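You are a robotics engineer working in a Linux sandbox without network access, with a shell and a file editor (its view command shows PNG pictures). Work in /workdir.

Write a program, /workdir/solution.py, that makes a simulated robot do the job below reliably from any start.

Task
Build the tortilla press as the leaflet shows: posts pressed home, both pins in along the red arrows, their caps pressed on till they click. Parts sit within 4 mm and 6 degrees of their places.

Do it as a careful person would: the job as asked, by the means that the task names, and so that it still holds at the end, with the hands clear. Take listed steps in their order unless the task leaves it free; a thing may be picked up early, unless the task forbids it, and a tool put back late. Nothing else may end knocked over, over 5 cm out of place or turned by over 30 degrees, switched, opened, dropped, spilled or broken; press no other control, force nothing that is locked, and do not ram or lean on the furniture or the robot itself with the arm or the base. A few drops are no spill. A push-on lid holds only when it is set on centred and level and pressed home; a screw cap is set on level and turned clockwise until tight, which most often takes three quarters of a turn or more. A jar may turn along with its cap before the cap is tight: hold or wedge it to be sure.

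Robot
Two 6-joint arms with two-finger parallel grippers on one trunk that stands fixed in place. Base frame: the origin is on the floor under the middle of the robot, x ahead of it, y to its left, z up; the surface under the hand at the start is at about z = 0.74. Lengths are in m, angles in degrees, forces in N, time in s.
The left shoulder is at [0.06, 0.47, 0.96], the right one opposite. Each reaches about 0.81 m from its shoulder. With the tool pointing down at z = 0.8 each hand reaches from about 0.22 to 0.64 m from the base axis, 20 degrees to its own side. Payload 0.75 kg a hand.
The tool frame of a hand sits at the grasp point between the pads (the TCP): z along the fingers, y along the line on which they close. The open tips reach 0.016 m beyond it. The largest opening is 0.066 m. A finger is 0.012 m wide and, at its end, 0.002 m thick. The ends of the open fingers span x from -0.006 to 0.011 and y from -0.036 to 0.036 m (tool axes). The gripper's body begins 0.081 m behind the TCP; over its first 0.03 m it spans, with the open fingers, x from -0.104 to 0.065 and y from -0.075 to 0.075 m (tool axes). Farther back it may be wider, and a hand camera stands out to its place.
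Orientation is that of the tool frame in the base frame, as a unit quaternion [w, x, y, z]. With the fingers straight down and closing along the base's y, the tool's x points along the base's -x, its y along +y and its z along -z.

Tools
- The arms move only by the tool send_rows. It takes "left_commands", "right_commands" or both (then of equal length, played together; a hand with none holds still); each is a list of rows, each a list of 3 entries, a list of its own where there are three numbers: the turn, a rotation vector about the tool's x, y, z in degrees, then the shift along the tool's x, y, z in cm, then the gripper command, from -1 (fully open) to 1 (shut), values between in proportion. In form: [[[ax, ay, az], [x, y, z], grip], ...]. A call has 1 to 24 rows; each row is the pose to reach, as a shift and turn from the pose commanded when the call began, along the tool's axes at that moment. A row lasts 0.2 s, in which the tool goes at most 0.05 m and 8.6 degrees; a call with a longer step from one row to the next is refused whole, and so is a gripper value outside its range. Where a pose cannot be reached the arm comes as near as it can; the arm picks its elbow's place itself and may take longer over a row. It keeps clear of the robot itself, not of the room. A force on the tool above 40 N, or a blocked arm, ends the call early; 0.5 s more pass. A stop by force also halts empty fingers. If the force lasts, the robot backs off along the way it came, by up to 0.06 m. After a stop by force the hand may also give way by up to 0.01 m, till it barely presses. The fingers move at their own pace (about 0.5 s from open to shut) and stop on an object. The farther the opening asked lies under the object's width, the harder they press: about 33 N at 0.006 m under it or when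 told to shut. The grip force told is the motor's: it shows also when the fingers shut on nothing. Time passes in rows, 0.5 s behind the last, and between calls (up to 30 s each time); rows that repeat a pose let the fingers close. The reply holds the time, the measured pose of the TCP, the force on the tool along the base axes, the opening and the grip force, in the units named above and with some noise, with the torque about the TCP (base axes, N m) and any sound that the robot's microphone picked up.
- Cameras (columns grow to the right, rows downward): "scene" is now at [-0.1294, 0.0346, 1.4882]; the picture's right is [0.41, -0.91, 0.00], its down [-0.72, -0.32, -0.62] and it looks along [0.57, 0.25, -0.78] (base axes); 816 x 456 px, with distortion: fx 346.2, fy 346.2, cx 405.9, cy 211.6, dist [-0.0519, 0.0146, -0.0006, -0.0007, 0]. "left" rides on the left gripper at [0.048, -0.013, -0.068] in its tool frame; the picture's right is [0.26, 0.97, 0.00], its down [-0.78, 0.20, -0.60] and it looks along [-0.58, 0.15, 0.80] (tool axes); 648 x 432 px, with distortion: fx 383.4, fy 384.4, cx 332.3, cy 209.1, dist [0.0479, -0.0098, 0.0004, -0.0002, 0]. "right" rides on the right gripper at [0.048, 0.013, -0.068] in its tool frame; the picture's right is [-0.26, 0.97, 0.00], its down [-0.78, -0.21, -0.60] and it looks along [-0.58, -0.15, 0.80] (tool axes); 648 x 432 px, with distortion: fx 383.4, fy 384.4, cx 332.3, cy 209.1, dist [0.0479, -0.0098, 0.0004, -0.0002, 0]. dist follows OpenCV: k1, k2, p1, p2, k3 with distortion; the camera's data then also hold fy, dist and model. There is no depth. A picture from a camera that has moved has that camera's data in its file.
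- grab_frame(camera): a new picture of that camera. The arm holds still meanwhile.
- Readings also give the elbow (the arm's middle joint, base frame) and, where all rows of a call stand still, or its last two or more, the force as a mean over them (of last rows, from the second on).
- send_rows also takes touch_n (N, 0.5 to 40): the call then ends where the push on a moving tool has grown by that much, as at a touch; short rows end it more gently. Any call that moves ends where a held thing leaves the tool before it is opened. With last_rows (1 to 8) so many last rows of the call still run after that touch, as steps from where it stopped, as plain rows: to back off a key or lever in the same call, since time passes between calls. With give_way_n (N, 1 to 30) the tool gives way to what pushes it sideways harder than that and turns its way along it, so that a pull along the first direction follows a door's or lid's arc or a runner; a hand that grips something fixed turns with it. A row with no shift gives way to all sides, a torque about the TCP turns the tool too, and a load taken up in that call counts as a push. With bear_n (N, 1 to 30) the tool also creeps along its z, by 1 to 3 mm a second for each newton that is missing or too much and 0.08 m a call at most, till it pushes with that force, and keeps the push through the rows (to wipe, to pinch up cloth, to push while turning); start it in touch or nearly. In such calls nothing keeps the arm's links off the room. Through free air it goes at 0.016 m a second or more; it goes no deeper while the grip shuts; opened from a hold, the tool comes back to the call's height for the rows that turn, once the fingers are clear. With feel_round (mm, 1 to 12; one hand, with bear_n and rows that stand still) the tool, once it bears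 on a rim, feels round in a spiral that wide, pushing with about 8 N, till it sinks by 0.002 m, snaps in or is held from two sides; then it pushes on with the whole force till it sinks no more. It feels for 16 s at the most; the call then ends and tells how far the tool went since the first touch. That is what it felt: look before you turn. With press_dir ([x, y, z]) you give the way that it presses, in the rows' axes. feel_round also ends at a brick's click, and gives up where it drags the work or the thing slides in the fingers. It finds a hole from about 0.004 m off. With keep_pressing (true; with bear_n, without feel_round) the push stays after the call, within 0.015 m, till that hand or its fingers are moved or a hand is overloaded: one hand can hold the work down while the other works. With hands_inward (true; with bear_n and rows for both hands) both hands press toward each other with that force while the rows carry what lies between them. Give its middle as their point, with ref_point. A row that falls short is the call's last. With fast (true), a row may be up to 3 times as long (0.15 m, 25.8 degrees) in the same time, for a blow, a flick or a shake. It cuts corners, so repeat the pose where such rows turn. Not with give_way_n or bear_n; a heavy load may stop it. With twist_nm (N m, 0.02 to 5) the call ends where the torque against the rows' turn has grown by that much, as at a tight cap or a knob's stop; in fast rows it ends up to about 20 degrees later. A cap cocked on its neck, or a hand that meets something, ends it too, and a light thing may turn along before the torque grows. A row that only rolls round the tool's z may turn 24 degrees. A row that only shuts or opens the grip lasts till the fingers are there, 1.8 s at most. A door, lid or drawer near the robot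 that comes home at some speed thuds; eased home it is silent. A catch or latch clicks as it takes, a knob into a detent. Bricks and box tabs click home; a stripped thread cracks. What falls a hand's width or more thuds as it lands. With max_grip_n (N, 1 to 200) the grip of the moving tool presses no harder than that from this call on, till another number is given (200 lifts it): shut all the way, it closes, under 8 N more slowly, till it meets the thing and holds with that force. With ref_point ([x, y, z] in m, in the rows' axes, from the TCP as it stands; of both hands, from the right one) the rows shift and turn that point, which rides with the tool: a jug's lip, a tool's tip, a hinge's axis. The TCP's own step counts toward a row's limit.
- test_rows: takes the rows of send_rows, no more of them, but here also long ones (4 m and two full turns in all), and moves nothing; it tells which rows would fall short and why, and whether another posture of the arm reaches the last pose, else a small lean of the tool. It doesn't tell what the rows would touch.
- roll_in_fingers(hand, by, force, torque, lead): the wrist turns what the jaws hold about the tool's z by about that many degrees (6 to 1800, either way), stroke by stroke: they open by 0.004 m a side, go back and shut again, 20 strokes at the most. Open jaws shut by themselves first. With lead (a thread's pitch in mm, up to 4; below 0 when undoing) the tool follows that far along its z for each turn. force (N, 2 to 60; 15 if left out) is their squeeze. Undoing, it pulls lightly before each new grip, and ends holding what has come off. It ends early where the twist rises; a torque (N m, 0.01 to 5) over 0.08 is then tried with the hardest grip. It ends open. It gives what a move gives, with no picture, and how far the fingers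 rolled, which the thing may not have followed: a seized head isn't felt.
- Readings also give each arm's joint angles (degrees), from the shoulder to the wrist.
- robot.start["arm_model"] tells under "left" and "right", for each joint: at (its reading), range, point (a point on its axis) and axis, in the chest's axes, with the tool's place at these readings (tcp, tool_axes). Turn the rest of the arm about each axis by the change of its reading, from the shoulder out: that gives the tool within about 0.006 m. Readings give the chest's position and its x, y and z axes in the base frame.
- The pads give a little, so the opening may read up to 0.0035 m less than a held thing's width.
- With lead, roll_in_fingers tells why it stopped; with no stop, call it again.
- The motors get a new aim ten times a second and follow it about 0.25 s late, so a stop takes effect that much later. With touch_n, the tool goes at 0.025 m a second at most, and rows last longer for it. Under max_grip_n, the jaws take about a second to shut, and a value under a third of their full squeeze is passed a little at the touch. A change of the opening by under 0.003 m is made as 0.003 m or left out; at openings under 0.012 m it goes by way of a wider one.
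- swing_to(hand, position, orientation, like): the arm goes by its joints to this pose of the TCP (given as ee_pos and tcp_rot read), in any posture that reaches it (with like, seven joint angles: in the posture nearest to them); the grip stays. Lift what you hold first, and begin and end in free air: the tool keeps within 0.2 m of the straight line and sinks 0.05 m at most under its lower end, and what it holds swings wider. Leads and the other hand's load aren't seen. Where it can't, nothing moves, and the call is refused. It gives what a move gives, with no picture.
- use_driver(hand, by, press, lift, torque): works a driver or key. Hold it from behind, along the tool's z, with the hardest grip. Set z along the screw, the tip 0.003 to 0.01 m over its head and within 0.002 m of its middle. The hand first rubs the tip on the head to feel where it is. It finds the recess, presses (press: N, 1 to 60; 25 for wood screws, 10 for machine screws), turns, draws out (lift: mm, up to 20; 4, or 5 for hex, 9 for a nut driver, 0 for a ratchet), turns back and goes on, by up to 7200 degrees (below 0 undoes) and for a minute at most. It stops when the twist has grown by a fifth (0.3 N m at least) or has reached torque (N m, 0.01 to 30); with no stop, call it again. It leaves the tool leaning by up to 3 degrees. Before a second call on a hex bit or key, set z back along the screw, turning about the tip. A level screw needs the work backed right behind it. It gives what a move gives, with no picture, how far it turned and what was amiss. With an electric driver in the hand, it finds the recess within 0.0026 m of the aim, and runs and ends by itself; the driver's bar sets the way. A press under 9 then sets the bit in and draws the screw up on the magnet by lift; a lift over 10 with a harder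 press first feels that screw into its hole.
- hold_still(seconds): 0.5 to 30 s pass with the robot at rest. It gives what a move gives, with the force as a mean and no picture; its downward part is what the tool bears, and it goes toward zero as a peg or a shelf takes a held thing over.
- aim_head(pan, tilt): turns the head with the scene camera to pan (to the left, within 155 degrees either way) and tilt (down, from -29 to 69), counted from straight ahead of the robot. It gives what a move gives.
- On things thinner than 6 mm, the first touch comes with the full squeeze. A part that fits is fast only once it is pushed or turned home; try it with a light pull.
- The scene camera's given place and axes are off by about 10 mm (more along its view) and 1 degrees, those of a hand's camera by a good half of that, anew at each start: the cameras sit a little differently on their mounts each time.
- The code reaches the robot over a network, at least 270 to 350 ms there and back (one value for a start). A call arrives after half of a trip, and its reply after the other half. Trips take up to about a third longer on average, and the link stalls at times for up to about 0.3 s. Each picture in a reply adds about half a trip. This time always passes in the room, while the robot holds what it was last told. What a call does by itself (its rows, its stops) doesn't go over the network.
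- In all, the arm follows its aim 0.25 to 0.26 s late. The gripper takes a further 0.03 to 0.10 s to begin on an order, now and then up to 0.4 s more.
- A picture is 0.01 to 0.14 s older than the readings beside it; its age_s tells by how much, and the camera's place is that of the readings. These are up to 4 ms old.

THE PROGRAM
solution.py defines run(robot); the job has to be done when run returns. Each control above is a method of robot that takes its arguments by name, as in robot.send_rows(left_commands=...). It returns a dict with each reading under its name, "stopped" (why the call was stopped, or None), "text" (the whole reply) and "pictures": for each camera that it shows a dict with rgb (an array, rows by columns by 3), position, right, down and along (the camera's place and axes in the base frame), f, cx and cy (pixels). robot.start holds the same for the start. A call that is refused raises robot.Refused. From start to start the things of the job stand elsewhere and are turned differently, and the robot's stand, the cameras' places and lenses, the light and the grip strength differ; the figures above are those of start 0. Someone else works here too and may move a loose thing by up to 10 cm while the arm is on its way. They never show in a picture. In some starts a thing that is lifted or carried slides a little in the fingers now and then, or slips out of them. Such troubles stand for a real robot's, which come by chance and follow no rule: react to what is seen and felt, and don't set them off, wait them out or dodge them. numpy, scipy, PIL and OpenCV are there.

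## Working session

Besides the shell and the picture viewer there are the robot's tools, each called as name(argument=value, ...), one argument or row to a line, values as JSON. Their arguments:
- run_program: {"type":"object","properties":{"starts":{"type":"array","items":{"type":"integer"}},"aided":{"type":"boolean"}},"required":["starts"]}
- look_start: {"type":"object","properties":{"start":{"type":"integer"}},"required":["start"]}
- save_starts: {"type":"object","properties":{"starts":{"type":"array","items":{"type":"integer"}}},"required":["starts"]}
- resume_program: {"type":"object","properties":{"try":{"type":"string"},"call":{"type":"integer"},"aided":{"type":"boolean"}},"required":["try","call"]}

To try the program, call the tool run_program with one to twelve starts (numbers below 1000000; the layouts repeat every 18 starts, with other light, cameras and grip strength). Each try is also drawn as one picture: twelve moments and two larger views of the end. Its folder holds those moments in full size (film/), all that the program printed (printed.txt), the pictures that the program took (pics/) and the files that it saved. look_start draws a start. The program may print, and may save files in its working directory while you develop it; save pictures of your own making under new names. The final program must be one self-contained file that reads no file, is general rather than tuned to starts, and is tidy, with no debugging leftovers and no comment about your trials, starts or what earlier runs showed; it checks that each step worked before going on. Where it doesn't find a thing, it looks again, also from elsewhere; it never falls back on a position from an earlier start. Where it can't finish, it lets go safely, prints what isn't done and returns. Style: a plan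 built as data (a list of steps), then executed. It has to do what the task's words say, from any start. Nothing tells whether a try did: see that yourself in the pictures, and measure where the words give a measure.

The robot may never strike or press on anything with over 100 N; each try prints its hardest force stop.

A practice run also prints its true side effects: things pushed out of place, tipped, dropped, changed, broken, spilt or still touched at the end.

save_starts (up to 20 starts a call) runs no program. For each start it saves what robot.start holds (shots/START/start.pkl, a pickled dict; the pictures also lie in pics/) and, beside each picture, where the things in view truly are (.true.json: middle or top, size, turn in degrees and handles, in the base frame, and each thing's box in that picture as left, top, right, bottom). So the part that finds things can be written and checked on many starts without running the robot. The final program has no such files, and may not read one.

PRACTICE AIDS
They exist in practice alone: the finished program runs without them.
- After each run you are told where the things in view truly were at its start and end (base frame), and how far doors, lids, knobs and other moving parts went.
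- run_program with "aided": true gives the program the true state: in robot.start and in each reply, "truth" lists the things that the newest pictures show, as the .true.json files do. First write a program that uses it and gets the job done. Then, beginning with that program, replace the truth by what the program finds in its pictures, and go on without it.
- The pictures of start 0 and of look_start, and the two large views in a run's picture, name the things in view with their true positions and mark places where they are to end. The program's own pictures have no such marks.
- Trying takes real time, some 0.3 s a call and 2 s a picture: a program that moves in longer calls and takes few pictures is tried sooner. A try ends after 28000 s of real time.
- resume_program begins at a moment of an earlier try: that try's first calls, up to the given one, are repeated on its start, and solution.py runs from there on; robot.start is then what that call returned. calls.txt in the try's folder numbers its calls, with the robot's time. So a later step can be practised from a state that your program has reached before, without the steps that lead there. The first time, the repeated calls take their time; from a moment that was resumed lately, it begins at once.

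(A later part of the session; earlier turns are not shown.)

```bash
cd /workdir; cat src/j_handle.py
```

```text
from i_plan import *

# ---------------------------------------------------------------- handling parts

SET_DOWN_COST, PASS_COST = 3.0, 3.5
BASE_SPOT, BASE_LEEWAY = np.array([0.385, -0.005]), np.array([0.02, 0.03])
WALL_GRASPS = pinches((0, 0, DECK - 0.005), 'x', np.arange(160, 201, 10), 0.007, 0.033)


def nearer_side(point):
    return min(SIDES, key=lambda side: norm(point - shoulder(side)))


def dragged(T, grip, shifts, steps=6):
    """Poses of the base while a point on it is drawn by each of the shifts, and the rest trails along."""
    path = [np.tile(T, (len(shifts), 1, 1))]
    for _ in range(steps):
        point = move(path[-1], grip)
        spin = np.cross(point - path[-1][:, :3, 3], shifts / steps)[:, 2] / (grip[:2] @ grip[:2] + 0.0095)
        path.append(pose(None, point + shifts / steps) @ Rz(np.degrees(spin)) @ pose(None, -point) @ path[-1])


class Handler(Planner):
    """Picks parts up, sets them down, passes them from hand to hand and slides them on the table."""

    def confirm(self, side, name):
        """Makes sure with the hand's camera that a loose part is about where it is thought to be."""
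        world, before = self.world, self.world.at(name)
        picture = self.snap(side)
        seen = self.spot(picture, name)
        if world.parent[name] not in (None, 'rest'):
            return
        if seen is False or seen and KIT[name] not in ROUND_PARTS and picture.fits[name].share < 0.75:
            if not self.find(picture, name, True) and not seen:
                if name != 'base':
                    world.forget(name)
                raise Trouble(f'the {KIT[name]} is no longer there')
        distance, degrees = gap(before, world.at(name))
        if distance > 0.015 or degrees > 12:
            raise Trouble(f'the {KIT[name]} lies otherwise than expected')

    def close_on(self, side, name, grasp, posture):
        """Goes by way of a posture to a grasp on a thing and shuts the fingers on it."""
        world, G, width = self.world, grasp.poses[0], grasp.widths[0]
        self.set_grip(side, width + OPEN_BY)
        self.go(side, posture)
        self.confirm(side, name)
        self.line(side, world.at(name) @ G @ shift(z=-0.022))
        self.confirm(side, name)
        T = world.at(name) @ G
        self.line(side, T, 0.04, free=False)
        self.settle(side, T, PAD, within=0.0012, tries=2, free=False)
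        self.set_grip(side, 0)
        if abs(self.arms[side].opening - width + 0.001) > 0.003 + 0.003 * (name == 'base'):
            self.back_off(side, width + OPEN_BY)
            raise Trouble(f'the fingers did not close squarely on the {KIT[name]}')

    def hold(self, side, name, grasp):
        """From now on the part rides with the hand, squared up between the pads."""
        T, G, arm = self.world.at(name, side), grasp.poses[0], self.arms[side]
        point = move(T @ G, PAD)
        T = pose(None, point * (1, 0, 1)) @ aligned(T[:3, :3] @ G[:3, 1], Y) @ pose(None, -point) @ T
        self.world.put(name, T, in_fingers(T, 1.5, 2.5) + spread(0.3, 0.3), side, KIT[name])
        arm.width, arm.weight = arm.opening, WEIGHT.get(KIT[name], 0.0)

    def back_off(self, side, opening):
        self.set_grip(side, opening)
        self.line(side, self.world.at(side) @ shift(z=-0.03), 0.04, free=False)
        self.line(side, shift(z=0.02) @ self.world.at(side), free=False)

    def let_go(self, side, onto=None):
        """Opens the hand on what it holds and draws back."""
        world, arm, name = self.world, self.arms[side], self.world.held(side)
        self.relax(side)
        world.attach(name, onto)
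        world.loosen(name, level(world.at(name), 1, 0.7, 0.7, 0.7, world.shape(name).middle))
        arm.weight = 0.0
        self.back_off(side, arm.opening + LET_GO_BY)

    def pick(self, side, name, grasp, frame, posture):
        self.park(OTHER[side])
        self.world.reframe(name, inv(self.world.at(name)) @ frame)
        self.close_on(side, name, grasp, posture)
        self.hold(side, name, grasp)
        self.line(side, shift(z=0.045) @ self.world.at(side), free=False)
        self.look(side, name)

    def set_down(self, side, name, spot, posture):
        world = self.world
        self.park(OTHER[side])
        self.go(side, posture)
        self.look(side, name)
        T = spot @ inv(world.local[name])
        self.line(side, shift(z=0.006) @ T)
        self.line(side, shift(z=-0.001) @ T, 0.02, free=False, force=(self.arms[side].weight + 1.5) * Z)
        spot = pose(None, (world.at(name) - spot)[:3, 3] * (1, 1, 0)) @ spot
        self.let_go(side)
        world.put(name, spot, level(spot, 2, 3, 0.3, 0.3), None, KIT[name])
        self.confirm(side, name)

    def pass_over(self, giver, name, giver_posture, frame, grasp, posture):
        world, taker = self.world, OTHER[giver]
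        self.park(taker)
        self.go(giver, giver_posture)
        self.line(giver, tool_at(giver, giver_posture))
        self.look(giver, name)
        world.reframe(name, frame)
        self.close_on(taker, name, grasp, posture)
        self.hold(taker, name, grasp)
        self.arms[giver].weight = 0.0
        self.set_grip(giver, self.arms[giver].opening + LET_GO_BY)
        self.line(giver, world.at(giver) @ shift(z=-0.05), 0.04)
        self.look(taker, name)

    def transfers(self, name, starts, ends):
        """The cheapest way to change a grasp: cost, the hand and the grasp to begin with, and what to do once it is held."""
        kind, options = KIT[name], [(np.inf, None, None, None)]
        if kind != 'pin':
            cost, *how = self.by_table(name, starts, ends)
            if how:
                side, g, spot, posture = how
                options.append((cost + SET_DOWN_COST, side, g, lambda side=side: self.set_down(side, name, spot, posture)))
        for side, (held, costs) in starts.items():
            if kind != 'plate' and OTHER[side] in ends:
                cost, *way = self.by_air(name, side, held, costs, ends[OTHER[side]])
                if way:
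                    options.append((cost + PASS_COST, side, way[0], lambda side=side, way=way: self.pass_over(side, name, *way[1:])))
        return min(options, key=lambda option: option[0])

    def change_grasp(self, side, name, held, g, how):
        self.world.reframe(name, inv(held.poses[g] @ self.world.local[name]))
        how()

    def pick_for(self, names, ends):
        """Picks up one of the named parts, so that it gets most easily to one of the wanted grasps."""
        grasps = GRASPS[KIT[names[0]]]
        free = [side for side in SIDES if not self.world.held(side)]
        picks = {(name, side): self.picks(side, name, grasps) for name in names for side in free}
        options = [((choice.costs + ends[side]).min(), name, side, (choice.costs + ends[side]).argmin())
                   for (name, side), choice in picks.items() if side in ends]
        ease = {name: min(picks[name, side].costs.min() for side in free) for name in names}
        name = min(names, key=ease.get)
        if min(options, default=[np.inf])[0] > 5.5:
            if ease[name] > 4.5 and self.draw_in(name):
                return
            cost, side, g, _ = self.transfers(name, {side: (grasps, picks[name, side].costs) for side in free}, ends)
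            options.append((cost, name, side, g))
            options += [(picks[name, side].costs.min() + 30, name, side, picks[name, side].costs.argmin()) for side in free]
        cost, name, side, g = min(options, key=lambda option: option[0])
        if not np.isfinite(cost):
            raise Trouble(f'there is no way to pick up the {KIT[name]}')
        self.pick(side, name, grasps.only(g), picks[name, side].frames[g], picks[name, side].postures[g])

    def bring(self, names, place, sides):
        """Gets one of the named parts into one of the hands, held so that it can be set in its place."""
        world, grasps = self.world, GRASPS[place.kind]
        ends = {side: self.placings(side, names[0], grasps, place).costs for side in sides}
        if not any(np.isfinite(costs).any() for costs in ends.values()):
            raise Trouble(f'the place for the {place.kind} is out of reach')
        for rounds in range(9):
            name = next((name for name in names if world.parent[name] in SIDES), None)
            if not name:
                self.pick_for(names, ends)
                continue
            side, held = world.parent[name], self.holding(world.parent[name])
            choice = self.placings(side, name, held.only(0), place)
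            direct = choice.costs[0] if side in sides else np.inf
            if direct > 6 + rounds:
                starts = {side: (held, held.costs)}
                cost, _, g, how = self.transfers(name, starts, ends)
                if not np.isfinite(min(cost, direct)):
                    cost, _, g, how = self.transfers(name, starts, {s: 3 * self.rng.random(len(grasps.costs)) for s in SIDES})
                if cost < direct - rounds:
                    self.change_grasp(side, name, held, g, how)
                    continue
            if np.isfinite(direct):
                return side, name, choice.postures[0]
        raise Trouble(f'there is no way to get a good hold of the {place.kind}')

    def draw_in(self, name):
        """Slides a part that lies too far off or too close to others, with a fingertip on its top."""
        world, shape = self.world, self.world.shape(name)
        T, obstacles = world.at(name), self.around(name)
        top = np.r_[move(T, shape.middle)[:2], move(T, shape.points)[:, 2].max()]
        side = nearer_side(top)
        if world.held(side) or world.parent[name] is not None:
            return False
        outward = np.degrees(np.arctan2(*(top - shoulder(side))[1::-1]))
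        heading, length = grid(np.arange(0, 360, 20), [0.04, 0.08, 0.13])
        shifts = move(Rz(heading), X) * length[:, None]
        room = np.array([clearance([(pose(None, share * shifts) @ T, shape)], obstacles, False) for share in np.linspace(0, 1, 6)])
        fine = (room[1:] > np.minimum(room[0] - 0.002, 0.006)).all(0) & self.on_table(top + shifts, 0.025)
        shifts, room = shifts[fine], room[-1, fine]
        if not len(shifts):
            return False
        extra = 25 * np.clip(norm((top + shifts - shoulder(side))[:, :2], axis=1) - 0.5, 0, None) + 80 * np.clip(0.03 - room, 0, None)
        extra += [min(self.picks(side, name, GRASPS[KIT[name]], pose(None, 0.85 * v) @ T).costs.min(), 6) + 8 * norm(v) for v in shifts]
        some, azimuth, tilt, roll = grid(range(len(shifts)), outward + np.array([-20, 0, 20]), [0, 20, 35, 48, 60], [0, 180])
        shifts = shifts[some]
        G = shift(z=0.005 * np.sin(np.radians(tilt))) @ Rz(azimuth) @ Ry(180 - tilt) @ Rz(roll) @ shift(-PAD[0], 0, -TIP)
        touch = pose(None, top - 0.004 * unit(shifts)) @ G
        stops = np.stack([shift(z=0.04) @ touch, touch, pose(None, shifts) @ touch])
        costs, postures = self.rate(side, stops, 0.0, obstacles, extra[some])
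        i = costs.argmin()
        if not np.isfinite(costs[i]):
            return False
        self.park(OTHER[side])
        self.set_grip(side, 0.03)
        self.go(side, postures[i])
        self.confirm(side, name)
        self.set_grip(side, 0)
        touch = pose(None, move(world.at(name), shape.middle) - move(T, shape.middle)) @ touch[i]
        self.line(side, shift(z=0.005) @ touch)
        self.settle(side, shift(z=0.005) @ touch, within=0.0015, tries=2)
        self.line(side, touch, free=False, force=8 * Z)
        self.line(side, pose(None, shifts[i]) @ touch, 0.04, free=False, force=8 * Z - 4 * unit(shifts[i]))
        self.line(side, shift(z=0.05) @ world.at(side), free=False)
        self.set_grip(side, WIDEST)
        T = pose(None, 0.8 * shifts[i]) @ world.at(name)
        world.put(name, T, level(T, 12, 10, 0.3, 0.3, shape.middle), None, KIT[name])
        picture = self.snap(side)
        if not (self.spot(picture, name) and picture.fits[name].share > 0.75 or self.find(picture, name, True)):
            self.take_stock()
        return True

    # -- bringing the base to where both hands reach all round it

    def base_cost(self, T):
        spot = np.array([max(BASE_SPOT[0], self.table[0, 0] + 0.118), BASE_SPOT[1]])
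        return np.sum(((T[..., :2, 3] - spot) / BASE_LEEWAY) ** 2, -1) + (T[..., 0, 0] / 0.18) ** 2

    def loose_posts(self):
        return [name for name in self.world.kind if 'post' in name and self.world.parent[name] is None]

    def base_grips(self):
        """Ways to hold the base: by the wall between two empty sockets, or by a post that stands in it."""
        world, grips = self.world, []
        for y in (-SOCKET_Y, SOCKET_Y):
            posts = [name for name in world.riders('base') if 'post' in name and world.local[name][1, 3] * y > 0]
            grips += [(name, world.local[name], GRASPS[KIT[name]]) for name in posts] or [('base', shift(y=y), WALL_GRASPS)]
        return [(name, T[:3, 3], grasps._replace(poses=T @ grasps.poses)) for name, T, grasps in grips]

    def best_slide(self, ignore=()):
        """The slide that does the base most good: its cost, its path, the hand, the grasp and the first posture."""
        world, shape = self.world, SHAPES['base']
        T, obstacles = world.at('base'), self.bodies(['base', *world.riders('base'), *ignore, *SIDES])
        posts = [(world.at(name), world.shape(name)) for name in self.loose_posts() if name not in ignore]
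        shifts = np.c_[tuple(grid(np.arange(-0.18, 0.1, 0.015), np.arange(-0.12, 0.121, 0.015), [0]))]
        options, now = [], self.base_cost(T)
        for name, point, grasps in self.base_grips():
            paths = dragged(T, point, shifts)
            costs = self.base_cost(paths[-1]) + 10 * norm(shifts, axis=1)
            some = np.flatnonzero((costs < now - 1.5) & (paths[-1, :, 0, 3] > min(T[0, 3], self.table[0, 0] + 0.11)))
            for bodies, wanted in [(obstacles, 0.012)] + [([post], 0.032) for post in posts]:
                if len(some):
                    room = np.array([clearance([(path[some], shape)], bodies, False) for path in paths])
                    some = some[(room[1:] > np.minimum(room[0] - 0.001, wanted)).all(0)]
            options += [(costs[i], paths[:, i], name, grasps) for i in some[np.argsort(costs[some])][:40:4]]
        for cost, path, name, grasps in sorted(options, key=lambda option: option[0]):
            def stops(at):
                end = path[-1] @ inv(T) @ at
                return np.concatenate([pick_stops(at)[:3], [end, end @ shift(z=-0.03)]])

            around = self.bodies([name, *ignore, *SIDES])
            choices = {side: self.choose(side, T[None], grasps, stops, [OPEN_BY] * 5, around) for side in SIDES if not world.held(side)}
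            side = min(choices, key=lambda side: choices[side].costs.min())
            g = choices[side].costs.argmin()
            if choices[side].costs[g] < 6:
                return cost, path, side, grasps.only(g), choices[side].postures[g]
        return (now,)

    def set_aside(self, name, keep_off):
        grasps = GRASPS[KIT[name]]
        anyhow = {side: grasps.costs for side in SIDES}
        if self.world.parent[name] not in SIDES:
            self.pick_for([name], anyhow)
        side = self.world.parent[name]
        if side in SIDES:
            held = self.holding(side)
            _, *how = self.by_table(name, {side: (held, held.costs)}, anyhow, keep_off)
            if not how:
                raise Trouble(f'there is no room to set the {KIT[name]} aside')
            self.change_grasp(side, name, held, how[1], lambda: self.set_down(side, name, *how[2:]))

    def centre_base(self, bearable=2.5):
        world = self.world
        for _ in range(6):
            if self.base_cost(world.at('base')) < bearable:
                return
            cost, *slide = self.best_slide()
            loose = self.loose_posts()
            free_cost, *free_slide = self.best_slide(loose)
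            if free_cost < cost - 3:
                swept = [(T, SHAPES['base']) for T in free_slide[0]]
                self.set_aside(min(loose, key=lambda name: clearance([(world.at(name)[None], world.shape(name))], swept, False)), swept)
                continue
            if not slide:
                return
            path, side, grasp, posture = slide
            self.park(OTHER[side])
            self.close_on(side, 'base', grasp, posture)
            G = world.at(side, 'base')
            drag = -7 * unit((path[-1] @ G - path[0] @ G)[:3, 3])
            self.line(side, path[-1] @ G, 0.04, free=False, force=drag, via=path[1:-1] @ G)
            self.relax(side)
            T = world.at(side) @ inv(G)
            T = shift(T[0, 3], T[1, 3], TABLE) @ Rz(np.degrees(np.arctan2(T[1, 0], T[0, 0])))
            world.put('base', T, level(T, 3, 3, 0.3, 0.1, G[:3, 3]), None, 'base')
            self.back_off(side, grasp.widths[0] + LET_GO_BY)
            self.look(side, 'base')
            self.take_stock()
```

```bash
cd /workdir; cat src/k_build.py src/l_job.py; cat dev/devrt.py
```

```text
from j_handle import *

# ---------------------------------------------------------------- building the press

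FORCES = (8, 14, 20, 26, 32)


class Builder(Handler):
    """Sets the parts in their places and checks each."""

    def __init__(self, robot):
        super().__init__(robot)
        self.fitted = {}

    def standing(self, name, place):
        """How far a part is short of its place along the way in, how far aside, and by how many degrees it is turned."""
        T = self.world.at(name, 'base')
        goal = nearest_goal(place, T)
        miss = move(goal, place.lead) - move(T, place.lead)
        return miss @ place.way, norm(miss - (miss @ place.way) * place.way), gap(T, goal)[1]

    def started(self, name, place):
        out, aside, degrees = self.standing(name, place)
        return -0.006 < out < place.stroke - 0.003 and aside < (0.012 if place.kind in ('plate', 'lever') else 0.005) and degrees < 10

    def tool_for(self, name, place, out):
        """The tool's pose with the part that it holds in line with its place, that far short of it."""
        world = self.world
        return world.at('base') @ pose(None, -out * place.way) @ nearest_goal(place, world.at(name, 'base')) @ inv(world.local[name])

    def way(self, place):
        return self.world.at('base')[:3, :3] @ place.way

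    def neighbours(self, name, place):
        """The base and the parts on it that stand near a place."""
        world, point = self.world, move(place.goal, place.lead)
        return ['base'] + [other for other in world.riders('base') if other != name and
                           outside(move(inv(world.local[other]), point), world.shape(other).solids) < 0.07]

    def inspect(self, cameras, name, place):
        """Looks at a part and at where it belongs."""
        world, pictures = self.world, [self.snap(camera) for camera in cameras]
        seen = {}
        for other in self.neighbours(name, place) + [name]:
            seen[other] = [self.spot(picture, other) for picture in pictures]
        if False in seen['base'] and True not in seen['base']:
            raise Trouble('the base is not where it was')
        if False in seen[name] and True not in seen[name]:
            raise Trouble(f'the {place.kind} is not where it should be')

    def jostled(self, name):
        """After a touch, the base may have shifted and the part slid in the fingers."""
        world = self.world
        world.loosen('base', level(world.at('base'), 0.4, 0.2))
        world.loosen(name, in_fingers(world.local[name], 0.7, 1.5))

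    def watch(self, side, name, place):
        """Brings the free hand's camera to where it sees the part go in. Gives the cameras to look with."""
        world, other = self.world, OTHER[side]
        home = self.tool_for(name, place, 0)
        stops = np.array([self.tool_for(name, place, place.stroke / 2), home, home @ shift(z=-0.03), shift(z=0.02) @ home @ shift(z=-0.03)])
        keep_off = [body for q in joints_near(side, stops, world.joints(side)) if np.isfinite(q).all() for body in arm_bodies(side, q, 0.05)]
        mouth = move(world.at('base') @ place.goal, place.lead) - place.stroke * self.way(place)
        if world.held(other):
            return [side]
        self.set_grip(other, WIDEST)
        groups = [[name], [n for n in self.neighbours(name, place) if n == 'base' or n in self.fast()]]
        return [other, side] if self.take_view(other, mouth, groups, keep_off=keep_off) else [side]

    def line_up(self, side, name, place, out, cameras, aside=0.0):
        world = self.world
        for _ in range(3):
            self.inspect(cameras, name, place)
            T = pose(None, aside * world.at('base')[:3, 0]) @ self.tool_for(name, place, out)
            distance, degrees = gap(world.at(side), T)
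            far = distance > 0.004 or degrees > 2
            if far:
                self.line(side, T, 0.04)
            self.settle(side, T, move(world.local[name], place.lead), self.way(place))
            if not far:
                return

    def offer(self, names, place, sides):
        """Fetches a part and holds it just short of its place."""
        side, name, posture = self.bring(names, place, sides)
        self.park(OTHER[side])
        self.go(side, posture)
        self.inspect([side], name, place)
        self.line(side, self.tool_for(name, place, place.stroke + 0.007))
        return side, name, self.watch(side, name, place)

    def advance(self, side, name, place, out, force=1.0, speed=0.025):
        self.line(side, self.tool_for(name, place, out), speed, free=False, force=-force * self.way(place))
        self.jostled(name)

    def enter(self, side, name, place, cameras):
        """Gets the leading end of the part into its opening."""
        for aside in (0, 0, 0.0008, -0.0008, 0.0016, -0.0016):
            self.line_up(side, name, place, place.stroke + 0.003, cameras, aside * (place.kind not in ROUND_PARTS))
            self.advance(side, name, place, place.stroke - 0.008)
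            self.inspect(cameras, name, place)
            if self.standing(name, place)[0] < place.stroke - 0.004:
                return
            self.line(side, pose(None, -0.005 * self.way(place)) @ self.world.at(side), free=False)
            self.jostled(name)
        raise Trouble(f'the {place.kind} does not go in')

    def regrip(self, name, place, sides):
        """Takes hold of a part that is already at its place. Gives the hand."""
        world, grasps, T = self.world, GRASPS[place.kind], self.world.at(name)
        frames = T @ SAME[place.kind] if place.kind in ROUND_PARTS else T[None]
        to_home = pose(None, max(self.standing(name, place)[0] - 0.002, 0) * self.way(place))

        def stops(at):
            return np.concatenate([pick_stops(at)[:3], [to_home @ at]])

        choices = {side: self.choose(side, frames, grasps, stops, [OPEN_BY] * 3 + [LET_GO_BY], self.bodies([name, side] + [
            other for other in SIDES if not world.held(other)]), slant(grasps, place)) for side in sides if not world.held(side)}
        side = min(choices, key=lambda side: choices[side].costs.min(), default=None)
        if not side or not np.isfinite(choices[side].costs.min()):
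            raise Trouble(f'there is no way to take hold of the {place.kind} again')
        g = choices[side].costs.argmin()
        self.park(OTHER[side])
        world.reframe(name, inv(T) @ frames[choices[side].frames[g]])
        self.close_on(side, name, grasps.only(g), choices[side].postures[g])
        self.hold(side, name, grasps.only(g))
        return side

    def begin(self, place, sides=tuple(SIDES)):
        """Gets a part into the hand at its place, newly offered or taken hold of again: hand, part and cameras."""
        world = self.world
        names = [name for name, kind in KIT.items() if kind == place.kind and name not in self.fitted.values()]
        for name in names:
            if name in world.kind and self.started(name, place):
                side = world.parent[name] if world.parent[name] in SIDES else self.regrip(name, place, sides)
                return side, name, self.watch(side, name, place)
        self.take_stock()
        self.centre_base(9)
        if not set(names) & set(world.kind):
            self.seek(names[0])
        return self.offer([name for name in names if name in world.kind], place, sides)

    def finish(self, label, side, name, place, cameras, short, aside):
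        """Lets go and checks that the part sits in its place."""
        self.let_go(side, 'base')
        self.inspect(cameras, name, place)
        out, off, degrees = self.standing(name, place)
        if out > short or off > aside or degrees > 4:
            raise Trouble(f'the {place.kind} is {1000 * out:.1f} mm short of its place and {1000 * off:.1f} mm aside')
        self.fitted[label] = name

    def fit_post(self, label, places):
        """Presses a post into whichever of two sockets is empty and harder to get at."""
        world = self.world
        empty = [place for place in places if not any(self.started(name, place) for name in self.fitted.values() if KIT[name] == place.kind)]
        loose = [world.at(name)[:3, 3] for name in world.kind if KIT[name] == places[0].kind and world.parent[name] is None]
        begun = [place for place in empty for name in world.kind if KIT[name] == place.kind and self.started(name, place)]
        source = shoulder(nearer_side(np.mean(loose or [-Y], 0)))
        place = max(begun or empty, key=lambda place: abs((world.at('base') @ place.goal)[1, 3] - source[1]))
        side, name, cameras = self.begin(place)
        if not self.started(name, place):
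            self.enter(side, name, place, cameras)
        self.heard = ''
        self.advance(side, name, place, 0)
        for force in FORCES:
            snapped = 'snap' in self.heard
            self.push({side: (self.tool_for(name, place, self.standing(name, place)[0]), force * Z)})
            if snapped:
                break
        self.jostled(name)
        self.finish(label, side, name, place, cameras, 0.002 if 'snap' in self.heard else 0.0008, 0.002)
        world.put(name, nearest_goal(place, world.local[name]), spread(0.3, 0.4), 'base', place.kind)

    def lay(self, label, place):
        """Lays the plate or the lever down with its end between two posts."""
        side, name, cameras = self.begin(place)
        if not self.started(name, place):
            self.enter(side, name, place, cameras)
        self.advance(side, name, place, 0.004, 0)
        self.inspect(cameras, name, place)
        self.settle(side, self.tool_for(name, place, 0.004), move(self.world.local[name], place.lead), Z, tries=3, free=False)
        self.advance(side, name, place, -0.001, self.arms[side].weight + 1.5)
        self.finish(label, side, name, place, cameras, 0.0018, 0.002)

    def fit_pin(self, label, place):
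        side, name, cameras = self.begin(place)
        if not self.started(name, place):
            self.enter(side, name, place, cameras)
        for out in (0.068, 0.048, 0.030, 0.004):
            for attempt in range(5):
                if self.standing(name, place)[0] < out + 0.004:
                    break
                if attempt:
                    self.advance(side, name, place, self.standing(name, place)[0] + 0.003, 0)
                    self.inspect(cameras, name, place)
                self.advance(side, name, place, out, 1.5 + attempt)
        self.finish(label, side, name, place, cameras, 0.01, 0.004)

    def fit_cap(self, label, place, pin_label, pin_place):
        """Presses a cap on with one hand while the other backs the pin's head."""
        world, pin = self.world, self.fitted[pin_label]
        side, name, cameras = self.begin(place, [nearer_side(move(world.at('base'), X))])
        if not self.started(name, place):
            self.line_up(side, name, place, place.stroke + 0.005, cameras)
        backer = self.regrip(pin, pin_place, [OTHER[side]])
        self.arms[backer].weight, way = 0.0, self.way(place)
        self.advance(backer, pin, pin_place, 0, 2)
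        if not self.started(name, place):
            self.enter(side, name, place, [side, backer])
        self.heard = ''
        self.advance(side, name, place, 0.002)
        for force in FORCES:
            clicked = bool(self.heard)
            self.push({side: (self.tool_for(name, place, self.standing(name, place)[0]), -force * way),
                       backer: (self.tool_for(pin, pin_place, self.standing(pin, pin_place)[0]), force * way)})
            if clicked:
                break
        self.relax(side, backer)
        self.jostled(name)
        world.loosen('base', level(world.at('base'), 2, 1))
        self.let_go(backer, 'base')
        self.finish(label, side, name, place, [side, backer], 0.004, 0.003)
        if not self.heard:
            del self.fitted[label]
            raise Trouble('the cap did not click')

    def recover(self):
        """After a mishap: empty hands open and draw back, and what is held is kept or, if it is in its place, let go."""
        world = self.world
        for side in SIDES:
            name = world.held(side)
            if name in self.fitted.values():
                self.let_go(side, 'base')
            elif not name and clearance(self.moving(side, world.joints(side)[None]), self.bodies([side]))[0] < 0.012:
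                self.back_off(side, min(self.arms[side].opening + LET_GO_BY, WIDEST))
from k_build import *

# ---------------------------------------------------------------- the job


def sockets(kind, y):
    return [Place(kind, shift(x, y, DECK), -Z, TENON, (0, 0, -TENON)) for x in (-SOCKET_X, SOCKET_X)]


def hinge(kind, y):
    """The places of the pin and of its cap at a pair of posts."""
    head = shift(-SOCKET_X - 0.01, y, DECK + POST_HOLE[kind])
    return Place('pin', head, X, SHAFT, (SHAFT, 0, 0)), Place('cap', head @ shift(SHAFT - 0.015), -X, 0.015, (0, 0, 0))


SHORT_SOCKETS, TALL_SOCKETS = sockets('short post', SOCKET_Y), sockets('tall post', -SOCKET_Y)
PLATE = Place('plate', shift(z=DECK), -Z, 0.028, (0, SOCKET_Y, 0.02))
LEVER = Place('lever', shift(0, -SOCKET_Y, DECK + RIB_TOP), -Z, 0.028, (0, 0, 0.011))
PLATE_PIN, PLATE_CAP = hinge('short post', SOCKET_Y)
LEVER_PIN, LEVER_CAP = hinge('tall post', -SOCKET_Y)

PLAN = [
    ('find the kit', lambda builder, _: builder.survey()),
    ('bring the base within reach', lambda builder, _: builder.centre_base()),
    ('first short post', Builder.fit_post, SHORT_SOCKETS),
    ('second short post', Builder.fit_post, SHORT_SOCKETS),
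    ('first tall post', Builder.fit_post, TALL_SOCKETS),
    ('second tall post', Builder.fit_post, TALL_SOCKETS),
    ('plate', Builder.lay, PLATE),
    ('plate pin', Builder.fit_pin, PLATE_PIN),
    ('plate cap', Builder.fit_cap, PLATE_CAP, 'plate pin', PLATE_PIN),
    ('lever', Builder.lay, LEVER),
    ('lever pin', Builder.fit_pin, LEVER_PIN),
    ('lever cap', Builder.fit_cap, LEVER_CAP, 'lever pin', LEVER_PIN),
    ('clear the hands', lambda builder, _: builder.park()),
]
TRIES = 6


def carry_out(builder, label, action, *arguments):
    """Tries a step until it has worked, or too often."""
    for attempt in range(TRIES):
        try:
            if attempt:
                builder.recover()
            action(builder, label, *arguments)
            return True
        except Trouble as trouble:
            print(f'{label}: {trouble}')
    return False


def build(builder, steps):
    for done, step in enumerate(steps):
        if not carry_out(builder, *step):
            print('Not done:', ', '.join(label for label, *_ in steps[done:]))
            return
    print('The press is built.')


def run(robot):
    build(Builder(robot), PLAN)
# development runtime: logging, overlays, truth
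import pickle, sys, traceback, os, functools, time as _time
np.set_printoptions(suppress=True, linewidth=200, precision=4)
LOG = open('log.txt', 'w'); DEPTH = [0]; REC = [None]; T0 = _time.process_time()
def say(*a):
    r = REC[0]
    _print(f'#{r.n if r else 0:<4}' + ' ' * DEPTH[0], *a, file=LOG); LOG.flush()
_print = print
def print(*a): _print(f'#{REC[0].n}', *a); say('PRINT', *a)
class Rec:
    def __init__(s, robot):
        s.r = robot; s.log = []; s.start = robot.start; s.Refused = robot.Refused; s.last = robot.start; s.n = 0; s.truth = robot.start.get('truth'); s.b = None
        s.log.append(('start', {}, s.strip(robot.start))); REC[0] = s
    def strip(s, r):
        d = {k: v for k, v in r.items() if k != 'pictures'}
        d['pictures'] = {c: {k: v for k, v in p.items() if k != 'rgb'} for c, p in r.get('pictures', {}).items()}
        return d
    def __getattr__(s, n):
        def f(**k):
            s.n += 1
            try: r = getattr(s.r, n)(**k)
            except s.Refused as e:
                s.log.append((n, k, str(e))); say('REFUSED', n, e); raise
            s.log.append((n, k, s.strip(r)))
            if 'left_ee_pos' in r: s.last = r
            if n == 'grab_frame': s.truth = r.get('truth')
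            if r.get('stopped'): say('STOPPED', r['stopped'])
            for l in r.get('text', '').split('\n'):
                if l and not l.startswith(('time', 'left_', 'right_', 'chest', 'head pan', 'left joints', 'right joints', 'stopped')) and n != 'grab_frame': say('TEXT', l[:200])
            return r
        return f
    def save(s): pickle.dump(s.log, open('log.pkl', 'wb'))
def overlay(p, n):
    im = cv2.convertScaleAbs(p.rgb[:, :, ::-1], alpha=1.3)
    for f in p.fits.values():
        if not hasattr(f, 'edges'): continue
        for uv, g in zip(f.edges.uv, f.good):
            x, y = np.rint(uv).astype(int)
            if 0 <= x < im.shape[1] and 0 <= y < im.shape[0]: im[y:y + 2, x:x + 2] = (0, 255, 0) if g > .4 else (255, 0, 255)
    if p.size[0] < 700: im = cv2.rotate(im, cv2.ROTATE_180)
    cv2.putText(im, f'{n} {p.camera[:5]}', (3, 14), 0, .5, (0, 255, 255), 1)
    cv2.imwrite(f'v{n:04d}.jpg', im, [cv2.IMWRITE_JPEG_QUALITY, 85])
def mm(T): return (twist_of(T) * [1e3, 1e3, 1e3, 57.3, 57.3, 57.3]).round(1)
def kind_of(n):
    return next((k for k in ('base', 'plate', 'lever', 'rest', 'short post', 'tall post', 'pin', 'cap') if k in n), None)
MID = {'base': (0, 0, .017), 'plate': (0, .021, .021), 'lever': (0, .1275, .011), 'short post': (0, 0, .014), 'tall post': (0, 0, .025), 'pin': (.042, 0, 0), 'cap': (.01, 0, 0), 'rest': (0, 0, .008)}
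def truth_err(b, name):
    t = b.robot.truth; w = b.world
    if not t or name not in w.kind: return ''
    c = move(w.at(name), MID[KIT[name]]); cs = [np.array(x['centre']) for x in t if kind_of(x['name']) == KIT[name]]
    if not cs: return ''
    return 'err ' + str(((c - min(cs, key=lambda x: norm(x - c))) * 1e3).round(1))
_spot = Looker.spot
def spot(self, picture, name):
    before = self.world.at(name, picture.camera)
    r = _spot(self, picture, name); f = picture.fits[name]
    if r is not None:
        say(f'{picture.camera[:5]} {name}: {r} seen {f.seen:.0f} sh {f.share:.2f} su {getattr(f, "surprise", 0):.0f}', mm(inv(before) @ f.T), truth_err(self, name))
        overlay(picture, self.robot.n)
    else: say(f'{picture.camera[:5]} {name}: unseen')
    return r
Looker.spot = spot
_find = Looker.find
def find(self, picture, name, thorough=False):
    r = _find(self, picture, name, thorough)
    say('find', picture.camera[:5], name, thorough, r, *((f'sh {picture.fits[name].share:.2f}', mm(self.world.at(name)), truth_err(self, name)) if r else ())); overlay(picture, self.robot.n); return r
Looker.find = find
def brief(x):
    if isinstance(x, Place): return x.kind + str((x.goal[:3, 3] * 1e3).round())
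    if isinstance(x, Grasps): return 'G' + str(mm(x.poses[0]).round()) if len(x.poses) == 1 else 'G*'
    if isinstance(x, np.ndarray): return str(mm(x).round()) if x.shape == (4, 4) else str(x.round(3 if abs(x).max(initial=0) < 3 else 0)) if x.size < 8 else '[..]'
    if isinstance(x, (float, np.floating)): return f'{x:.4g}'
    if isinstance(x, (list, tuple)): return '(' + ' '.join(map(brief, x)) + ')'
    if isinstance(x, dict): return '{' + ' '.join(map(str, x)) + '}'
    if callable(x) or isinstance(x, Shape): return '.'
    return str(x)
def trace(cls, name, after=None, before=True):
    if not hasattr(cls, name): return
    f = getattr(cls, name)
    @functools.wraps(f)
    def g(self, *a, **k):
        if before: say('>', name, *[brief(x)[:90] for x in a], *[f'{n}={brief(v)[:40]}' for n, v in k.items()])
        DEPTH[0] += before; t = _time.process_time()
        try: r = f(self, *a, **k)
        finally: DEPTH[0] -= before
        if after: say('<', name, after(self, r, *a), f'cpu {_time.process_time() - t:.1f}' if _time.process_time() - t > 1 else '')
        return r
    setattr(cls, name, g)
def feel(b, side):
    r = b.robot.last
    return f"{side} p {(b.world.at(side)[:3, 3] * 1e3).round(1)} F {r.get(side + '_ft_force')} op {b.arms[side].opening}"
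def stand(b, name, place):
    o, a, d = b.standing(name, place); T = b.world.at(name, 'base')
    return f'out {o * 1e3:.1f} aside {a * 1e3:.1f} deg {d:.1f} {mm(inv(nearest_goal(place, T)) @ T)}'
for n in 'survey take_stock seek confirm close_on back_off let_go pick set_down pass_over pick_for bring draw_in set_aside centre_base line_up offer enter regrip begin finish recover'.split(): trace(Builder, n)
for n in 'transfers by_table by_air best_slide'.split(): trace(Builder, n, lambda s, r, *a: brief(r[0]), False)
trace(Builder, 'take_view', lambda s, r, *a: r, False)
trace(Builder, 'route', lambda s, r, *a: f'{a[0]} {len(r)} {r[-1].round()}', False)
trace(Builder, 'settle', lambda s, r, *a: f'{r * 1e3:.2f}', False)
trace(Builder, 'hold', lambda s, r, side, name, g: f'{feel(s, side)} off {mm(s.world.local[name] @ g.poses[0])}', False)
trace(Builder, 'inspect', lambda s, r, c, name, place: stand(s, name, place), False)
trace(Builder, 'advance', lambda s, r, side, name, place, *a: f'{brief(a)} {stand(s, name, place)} {feel(s, side)}', False)
trace(Builder, 'push', lambda s, r, loads: ' | '.join(f'{brief(l[1])} {feel(s, side)}' for side, l in loads.items()), False)
trace(Builder, 'picks', lambda s, r, side, name, *a: f'{side} {name} {r.costs.min():.1f} n {np.isfinite(r.costs).sum()}', False)
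trace(Builder, 'placings', lambda s, r, side, name, *a: f'{side} {name} {r.costs.min():.1f} n {np.isfinite(r.costs).sum()}', False)
def keep(b, index):
    d = dict(b.__dict__); d.pop('robot')
    d['fixtures'] = [(T, s.__dict__) for T, s in d['fixtures']]; d['world'] = d['world'].__dict__; d['arms'] = {s: a.__dict__ for s, a in d['arms'].items()}
    pickle.dump((index, b.robot.n, d), open(f'state{index:02d}_{b.robot.n}.pkl', 'wb'))
def restore(robot, blob):
    index, robot.n, d = blob['state']; robot.start = blob['start']; b = Builder.__new__(Builder)
    def make(cls, dd): o = cls(); o.__dict__.update(dd); return o
    d['fixtures'] = [(T, make(Shape, s)) for T, s in d['fixtures']]; d['world'] = make(World, d['world']); d['arms'] = {s: make(Arm, a) for s, a in d['arms'].items()}
    b.__dict__.update(d); b.robot = robot
    return b, index
_carry = carry_out
def carry_out(builder, label, *a):
    index = [s[0] for s in PLAN].index(label); keep(builder, index); REC[0].b = builder
    say(f'======== {index} {label}  t={builder.robot.last.get("time")} cpu={_time.process_time() - T0:.0f}')
    if index >= STOP_AT: raise SystemExit
    return _carry(builder, label, *a)
STOP_AT = 99; RESUME = None
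_run = run
def run(robot):
    robot = Rec(robot)
    try:
        if RESUME:
            import base64, zlib
            b, index = restore(robot, pickle.loads(zlib.decompress(base64.b64decode(RESUME))))
            pickle.dump(dict(robot.start), open('start.pkl', 'wb'))
            build(b, PLAN[index:])
        else:
            pickle.dump(dict(robot.start), open('start.pkl', 'wb')); _run(robot)
    except SystemExit: pass
    except Exception: say(traceback.format_exc()); _print(traceback.format_exc()[-500:])
    finally: robot.save(); say('END', robot.last.get('time'), f'cpu={_time.process_time() - T0:.0f}')
```

```bash
cd /workdir; ls runs; ls runs/010_start23 | grep -v '^v0' ; cat dev/lg; cat dev/resume.py dev/replay.py dev/dry.py; for r in 009_start23 010_start19 010_start23 010_start27 010_start31; do echo == $r; cat runs/$r/printed.txt | head -40; done
```

```text
002_start3
003_start2
004_start2
005_start13
005_start4
005_start5
006_start11
006_start2
006_start4
006_start8
007_start18
007_start19
007_start20
007_start21
007_start22
007_start23
007_start24
007_start25
007_start26
008_start27
008_start28
008_start29
008_start30
008_start31
008_start32
008_start33
008_start34
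008_start35
009_start23
010_start19
010_start23
010_start27
010_start31
calls.txt
film
film.png
log.pkl
log.txt
pics
printed.txt
solution.py
start.pkl
state00_0.pkl
state01_19.pkl
state02_70.pkl
state03_107.pkl
state04_149.pkl
state05_190.pkl
state06_253.pkl
state07_300.pkl
state08_415.pkl
state09_473.pkl
state10_577.pkl
#!/bin/bash
# usage: lg run from to [grep -v pattern]
d=$(ls -d /workdir/runs/$1* | head -1)
awk -F'[# ]' -v a=$2 -v b=$3 '$2>=a && $2<=b' $d/log.txt | grep -v -E "${4:-scene .*(True|unseen)|unseen|< route|< picks|> confirm|> back_off|take_view True|^#[0-9]+ +(left|right) +(base|short post|tall post|plate|lever)[ 12]*: True.* su [0-9] }" | sed -E 's/ +/ /g; s/\[ /[/g; s/ \]/]/g' | cut -c1-${W:-170}
# usage: resume.py run_dir index [stop]  -> builds solution.py to resume there
import sys,glob,pickle,zlib,base64,os
d,i=sys.argv[1],int(sys.argv[2]);d=glob.glob(f'/workdir/runs/{d}*')[0]
f=sorted(glob.glob(f'{d}/state{i:02d}_*.pkl'))[0];st=pickle.load(open(f,'rb'))
blob=base64.b64encode(zlib.compress(pickle.dumps(dict(state=st,start=pickle.load(open(d+'/start.pkl','rb')))))).decode()
open('/tmp/resume_part.py','w').write(f'RESUME = "{blob}"\n'+(f'STOP_AT = {sys.argv[3]}\n' if len(sys.argv)>3 else ''))
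os.system('/workdir/build.sh dev/devrt.py /tmp/resume_part.py');print(os.path.basename(d),'call',st[1],len(blob))
# replays a run with its own solution.py and dumps every spot() with the state before it
import sys,glob,pickle,os,copy,importlib.util,numpy as np,cv2
def pics(d):
    L=pickle.load(open(d+'/log.pkl','rb'));fs=sorted((f for f in glob.glob(d+'/pics/*.png') if not os.path.basename(f).startswith('000')),key=lambda f:int(os.path.basename(f).split('_')[0]))
    ns=[i for i,l in enumerate(L) if l[0]=='grab_frame' and not isinstance(l[2],str)];return L,dict(zip(ns,fs))
class Refused(Exception): pass
class Play:
    Refused=Refused
    def __init__(s,d): s.L,s.P=pics(d);s.start=pickle.load(open(d+'/start.pkl','rb'));s.i=0
    def __getattr__(s,n):
        def f(**k):
            s.i+=1
            if s.i>=len(s.L): raise SystemExit
            l=s.L[s.i];assert l[0]==n,(s.i,n,l[0])
            if isinstance(l[2],str): raise Refused(l[2])
            r=copy.deepcopy(l[2])
            if n=='grab_frame': r['pictures'][k['camera']]['rgb']=cv2.imread(s.P[s.i])[:,:,::-1].copy()
            return r
        return f
if __name__=='__main__':
    d=glob.glob(f'/workdir/runs/{sys.argv[1]}*')[0];o='/tmp/rp/'+os.path.basename(d);os.makedirs(o,exist_ok=True);os.chdir(o)
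    sp=importlib.util.spec_from_file_location('sol',d+'/solution.py');S=importlib.util.module_from_spec(sp);sys.modules['sol']=S;sp.loader.exec_module(S)
    R=Play(d);out=[];spot=S.Looker.spot;S.overlay=lambda *a:0;S.keep=lambda *a:0
    def spy(self,p,name):
        w=self.world;cam=p.camera.split()[0];i=max(n for n in R.P if n<=R.i and R.P[n].endswith(cam+'.png'))
        e=dict(n=i,file=R.P[i],camera=cam,name=name,kind=w.kind[name],parent=w.parent[name],T=w.at(name,p.camera),cov=w.doubt(name,p.camera),screens=self.screens(p.camera,name),
               hidden=np.packbits(p.hidden),table=p.table,local=w.local[name],cam=w.at(p.camera),hand=w.at(w.parent[name],p.camera) if w.parent[name] else None,truth=R.L[i][2].get('truth'))
        e['result']=r=spot(self,p,name);f=p.fits[name];e.update(fit=f.T,share=f.share,seen=f.seen,after=w.at(name,p.camera));out.append(e);return r
    S.Looker.spot=spy;S.run(R);pickle.dump(out,open(f'/tmp/rp/{os.path.basename(d)}.pkl','wb'));print(len(out),R.i,len(R.L))
# dry run: ideal arms, ideal sight; tests the planning on the layouts
import pickle,json,numpy as np,sys,os,glob,types,subprocess,cv2
def load(tag):
    os.makedirs(f'/tmp/dry/{tag}',exist_ok=True);os.chdir(f'/tmp/dry/{tag}')
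    src=''.join(l for f in sorted(glob.glob('/workdir/src/[a-z]_*.py')) for l in open(f) if not (l.startswith('from ') and l.rstrip().endswith('import *')))
    src+='\n'+open('/workdir/dev/devrt.py').read();open('sol.py','w').write(src)
    sys.path.insert(0,os.getcwd());import sol;return sol
class Refused(Exception): pass
def tpose(S,x):
    n=x['name'];c=np.array(x['centre']);y=x['yaw'];pose,Rz,Ry,shift=S.pose,S.Rz,S.Ry,S.shift
    if 'base' in n or 'rest' in n: return pose(None,[c[0],c[1],.74])@Rz(y)
    if 'plate' in n: return pose(None,[c[0],c[1],.74])@Rz(y)@shift(y=-.021)
    if 'lever' in n: return pose(None,[c[0],c[1],.74])@Rz(y)@shift(y=-.1275)
    if 'post' in n: return pose(None,[c[0],c[1],.75])@Rz(y)@Ry(-90)@shift(z=-(x['size'][2]/2-.02))
class Fake:
    Refused=Refused
    def __init__(s,S,n):
        s.S=S;s.start=pickle.load(open(f'/workdir/shots/{n}/start.pkl','rb'))
        s.q={h:np.delete(s.start[h+'_joint angles'],2) for h in S.SIDES};s.op={h:.066 for h in S.SIDES};s.t=0;s.block={h:0 for h in S.SIDES}
    def reply(s):
        S=s.S;r=dict(stopped=None,text='',time=round(s.t,1),pictures={})
        for h in S.SIDES:
            T=S.tool_at(h,s.q[h]);r.update({h+'_ee_pos':T[:3,3],h+'_tcp_rot':np.roll(S.Rotation.from_matrix(T[:3,:3]).as_quat(),1),h+'_joint angles':np.insert(s.q[h],2,0),h+'_opening':round(s.op[h],4),h+'_finger_force':0,h+'_ft_force':[0,0,0],h+'_ft_torque':[0,0,0]})
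        return r
    def send_rows(s,**k):
        S=s.S
        for h in S.SIDES:
            T=S.tool_at(h,s.q[h]);rows=k.get(h+'_commands',[]);assert len(rows)<=24;L=T
            for a,p,g in rows:
                P=T@S.twist(np.r_[np.array(p)/100,np.radians(a)]);d,e=S.gap(L,P);L=P;assert d<=.05 and e<=8.6,(d,e)
                c=S.joints_near(h,P,s.q[h]);assert np.isfinite(c).all()
                if ((c<S.LOWEST-1)|(c>S.HIGHEST+1)).any(): S.say('LIMIT',h,c.round())
                s.q[h]=c;o=(1-g)/2*.066
                if o>s.block[h]+.002: s.block[h]=0
                s.op[h]=max(o,s.block[h]);s.t+=.2
        s.t+=.85;return s.reply()
    def swing_to(s,hand,position,orientation,like): s.q[hand]=np.delete(like,2);s.t+=2.5;return s.reply()
    def hold_still(s,seconds): s.t+=seconds;return s.reply()
    def aim_head(s,pan,tilt): s.t+=1;return s.reply()
    def grab_frame(s,camera): s.t+=.6;s.pics+=1;return dict(pictures={},text='')
    pics=0
def setup(S,n):
    fake=Fake(S,n%18);B=S.Builder;S.lag=lambda *a,**k:np.zeros(6)
    d=glob.glob(f'/workdir/runs/00[78]_start{n%18+18}')[0]
    def snap(self,camera):
        self.call('grab_frame',camera=camera);return types.SimpleNamespace(camera=camera+' camera',fits={})
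    def spot(self,p,name): p.fits[name]=types.SimpleNamespace(share=1,seen=100);return True
    def survey(self):
        self.park();w=self.world
        dd=json.load(open(d+'/pics/005_scene.json'));dd['rgb']=cv2.imread(d+'/pics/005_scene.png')[:,:,::-1].copy();p=S.Picture(dd);w.head=p.told;self.map_room(p)
        things={(x['name'],tuple(x['centre'])):x for x in pickle.load(open(d+'/truth.pkl','rb'))}
        for c in ('scene','left','right'):
            for x in json.load(open(f'/workdir/shots/{n%18}/pics/000_{c}.true.json'))['things']:
                same=[y for y in things.values() if y['name']==x['name']]
                if len(same)<1+('post' in x['name']) and all(np.linalg.norm(np.subtract(y['centre'],x['centre']))>.01 for y in same): things[(x['name'],tuple(x['centre']))]=x
        count={}
        for x in things.values():
            k=S.kind_of(x['name'])
            if k and k not in('pin','cap'):
                count[k]=count.get(k,0)+1;T=tpose(S,x);w.put(k+(f' {count[k]}' if 'post' in k else ''),T,S.level(T,1,1),None,k)
        for name,(k,T) in S.ON_REST.items(): w.put(name,T,S.spread(1,1),'rest',k)
        miss=[k for k in S.KIT if k not in w.kind]
        if miss: S.print('missing',miss)
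    close=B.close_on
    def close_on(self,side,name,grasp,*a,**k):
        grip=self.set_grip
        def g(sd,o,**k):
            if o==0: fake.block[sd]=grasp.widths[0]-.001
            return grip(sd,o,**k)
        self.set_grip=g
        try: return close(self,side,name,grasp,*a,**k)
        finally: del self.set_grip
    push=B.push
    def push_(self,loads): self.heard+='snap click';return push(self,loads)
    B.snap,B.spot,B.survey,B.close_on,B.push=snap,spot,survey,close_on,push_
    S.keep=lambda b,i:pickle.dump((i,0,{k:v for k,v in b.__dict__.items() if k!='robot'}),open(f'dry{i:02d}.pkl','wb'))
    return fake
def reload(n,i):
    S=load(f'{n}x');fake=setup(S,n);_,_,d=pickle.load(open(f'/tmp/dry/{n}/dry{i:02d}.pkl','rb'))
    b=S.Builder.__new__(S.Builder);b.__dict__.update(d);b.robot=S.Rec(fake);fake.q=dict(b.world.q);return S,b
if __name__=='__main__':
    if len(sys.argv)>2 or sys.argv[1]=='all':
        from concurrent.futures import ThreadPoolExecutor
        def job(n): print(subprocess.run([sys.executable,__file__,str(n)],capture_output=True,text=True,env=dict(os.environ,OMP_NUM_THREADS='1',OPENBLAS_NUM_THREADS='1')).stdout.strip(),flush=True)
        list(ThreadPoolExecutor(2).map(job,range(18) if sys.argv[1]=='all' else sys.argv[1:]))
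    else:
        n=int(sys.argv[1]);S=load(n);fake=setup(S,n);S.TRIES=2;out=[];S._print=lambda *a,**k:print(*a,**k) if k else out.append(' '.join(map(str,a)))
        S.run(fake);t=open('log.txt').read();b=S.REC[0].b
        print(n,f't={fake.t:.0f} calls={S.REC[0].n} pics={fake.pics}',t.split()[-1],'base',S.mm(b.world.at('base'))[[0,1,5]].round(),*[f'{k}={t.count(v)}' for k,v in dict(slide='close_on left base',slide_r='close_on right base',down='> set_down',air='> pass_over',drag='> draw_in',blind='take_view False',limit='LIMIT').items() if t.count(v)],'|',' | '.join(o[:110] if not 'Traceback' in o and 'File' not in o else o for o in out))
== 009_start23
#117 first short post: there is no way to get a good hold of the short post
#201 first short post: there is no way to get a good hold of the short post
#285 first short post: there is no way to get a good hold of the short post
#382 first short post: there is no way to get a good hold of the short post
#450 first short post: the robot refused a move: it found no way there; nothing moved
#468 first short post: the robot refused a move: it found no way there; nothing moved
#468 Not done: first short post, second short post, first tall post, second tall post, plate, plate pin, plate cap, lever, lever pin, lever cap, clear the hands
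== 010_start19
#217 plate: the plate slipped out of the left hand
#306 plate pin: the robot finds no way for the arm
#356 plate cap: the robot finds no way for the arm
#364 plate cap: the robot finds no way for the arm
#372 plate cap: the robot finds no way for the arm
#380 plate cap: the robot finds no way for the arm
#388 plate cap: the robot finds no way for the arm
#394 plate cap: the robot finds no way for the arm
#394 Not done: plate cap, lever, lever pin, lever cap, clear the hands
== 010_start23
#318 plate pin: the robot finds no way for the arm
#644 lever pin: the pin is 26.7 mm short of its place and 8.2 mm aside
#672 lever pin: the fingers did not close squarely on the pin
#676 lever pin: the arm was stopped: stopped (left hand): the arm was blocked; the commanded pose is now the measured one
#694 lever pin: the fingers did not close squarely on the pin
#697 lever pin: the pin 1 slipped out of the left hand
#757 lever pin: the pin is nowhere to be seen
#757 Not done: lever pin, lever cap, clear the hands
== 010_start27
#183 first tall post: the tall post lies otherwise than expected
#444 plate pin: the pin does not go in
#499 plate cap: the fingers did not close squarely on the cap
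#545 plate cap: the robot finds no way for the arm
#551 plate cap: the robot finds no way for the arm
#661 lever pin: the pin lies otherwise than expected
#772 lever cap: the cap is no longer there
#777 lever cap: the cap lies otherwise than expected
#782 lever cap: the cap lies otherwise than expected
#787 lever cap: the cap is no longer there
#792 lever cap: the cap lies otherwise than expected
#797 lever cap: the cap lies otherwise than expected
#797 Not done: lever cap, clear the hands
== 010_start31
#198 second tall post: the robot finds no way for the arm
#204 second tall post: the robot finds no way for the arm
#212 second tall post: the robot finds no way for the arm
#220 second tall post: the robot finds no way for the arm
#226 second tall post: the robot finds no way for the arm
#233 second tall post: the robot finds no way for the arm
#233 Not done: second tall post, plate, plate pin, plate cap, lever, lever pin, lever cap, clear the hands
```

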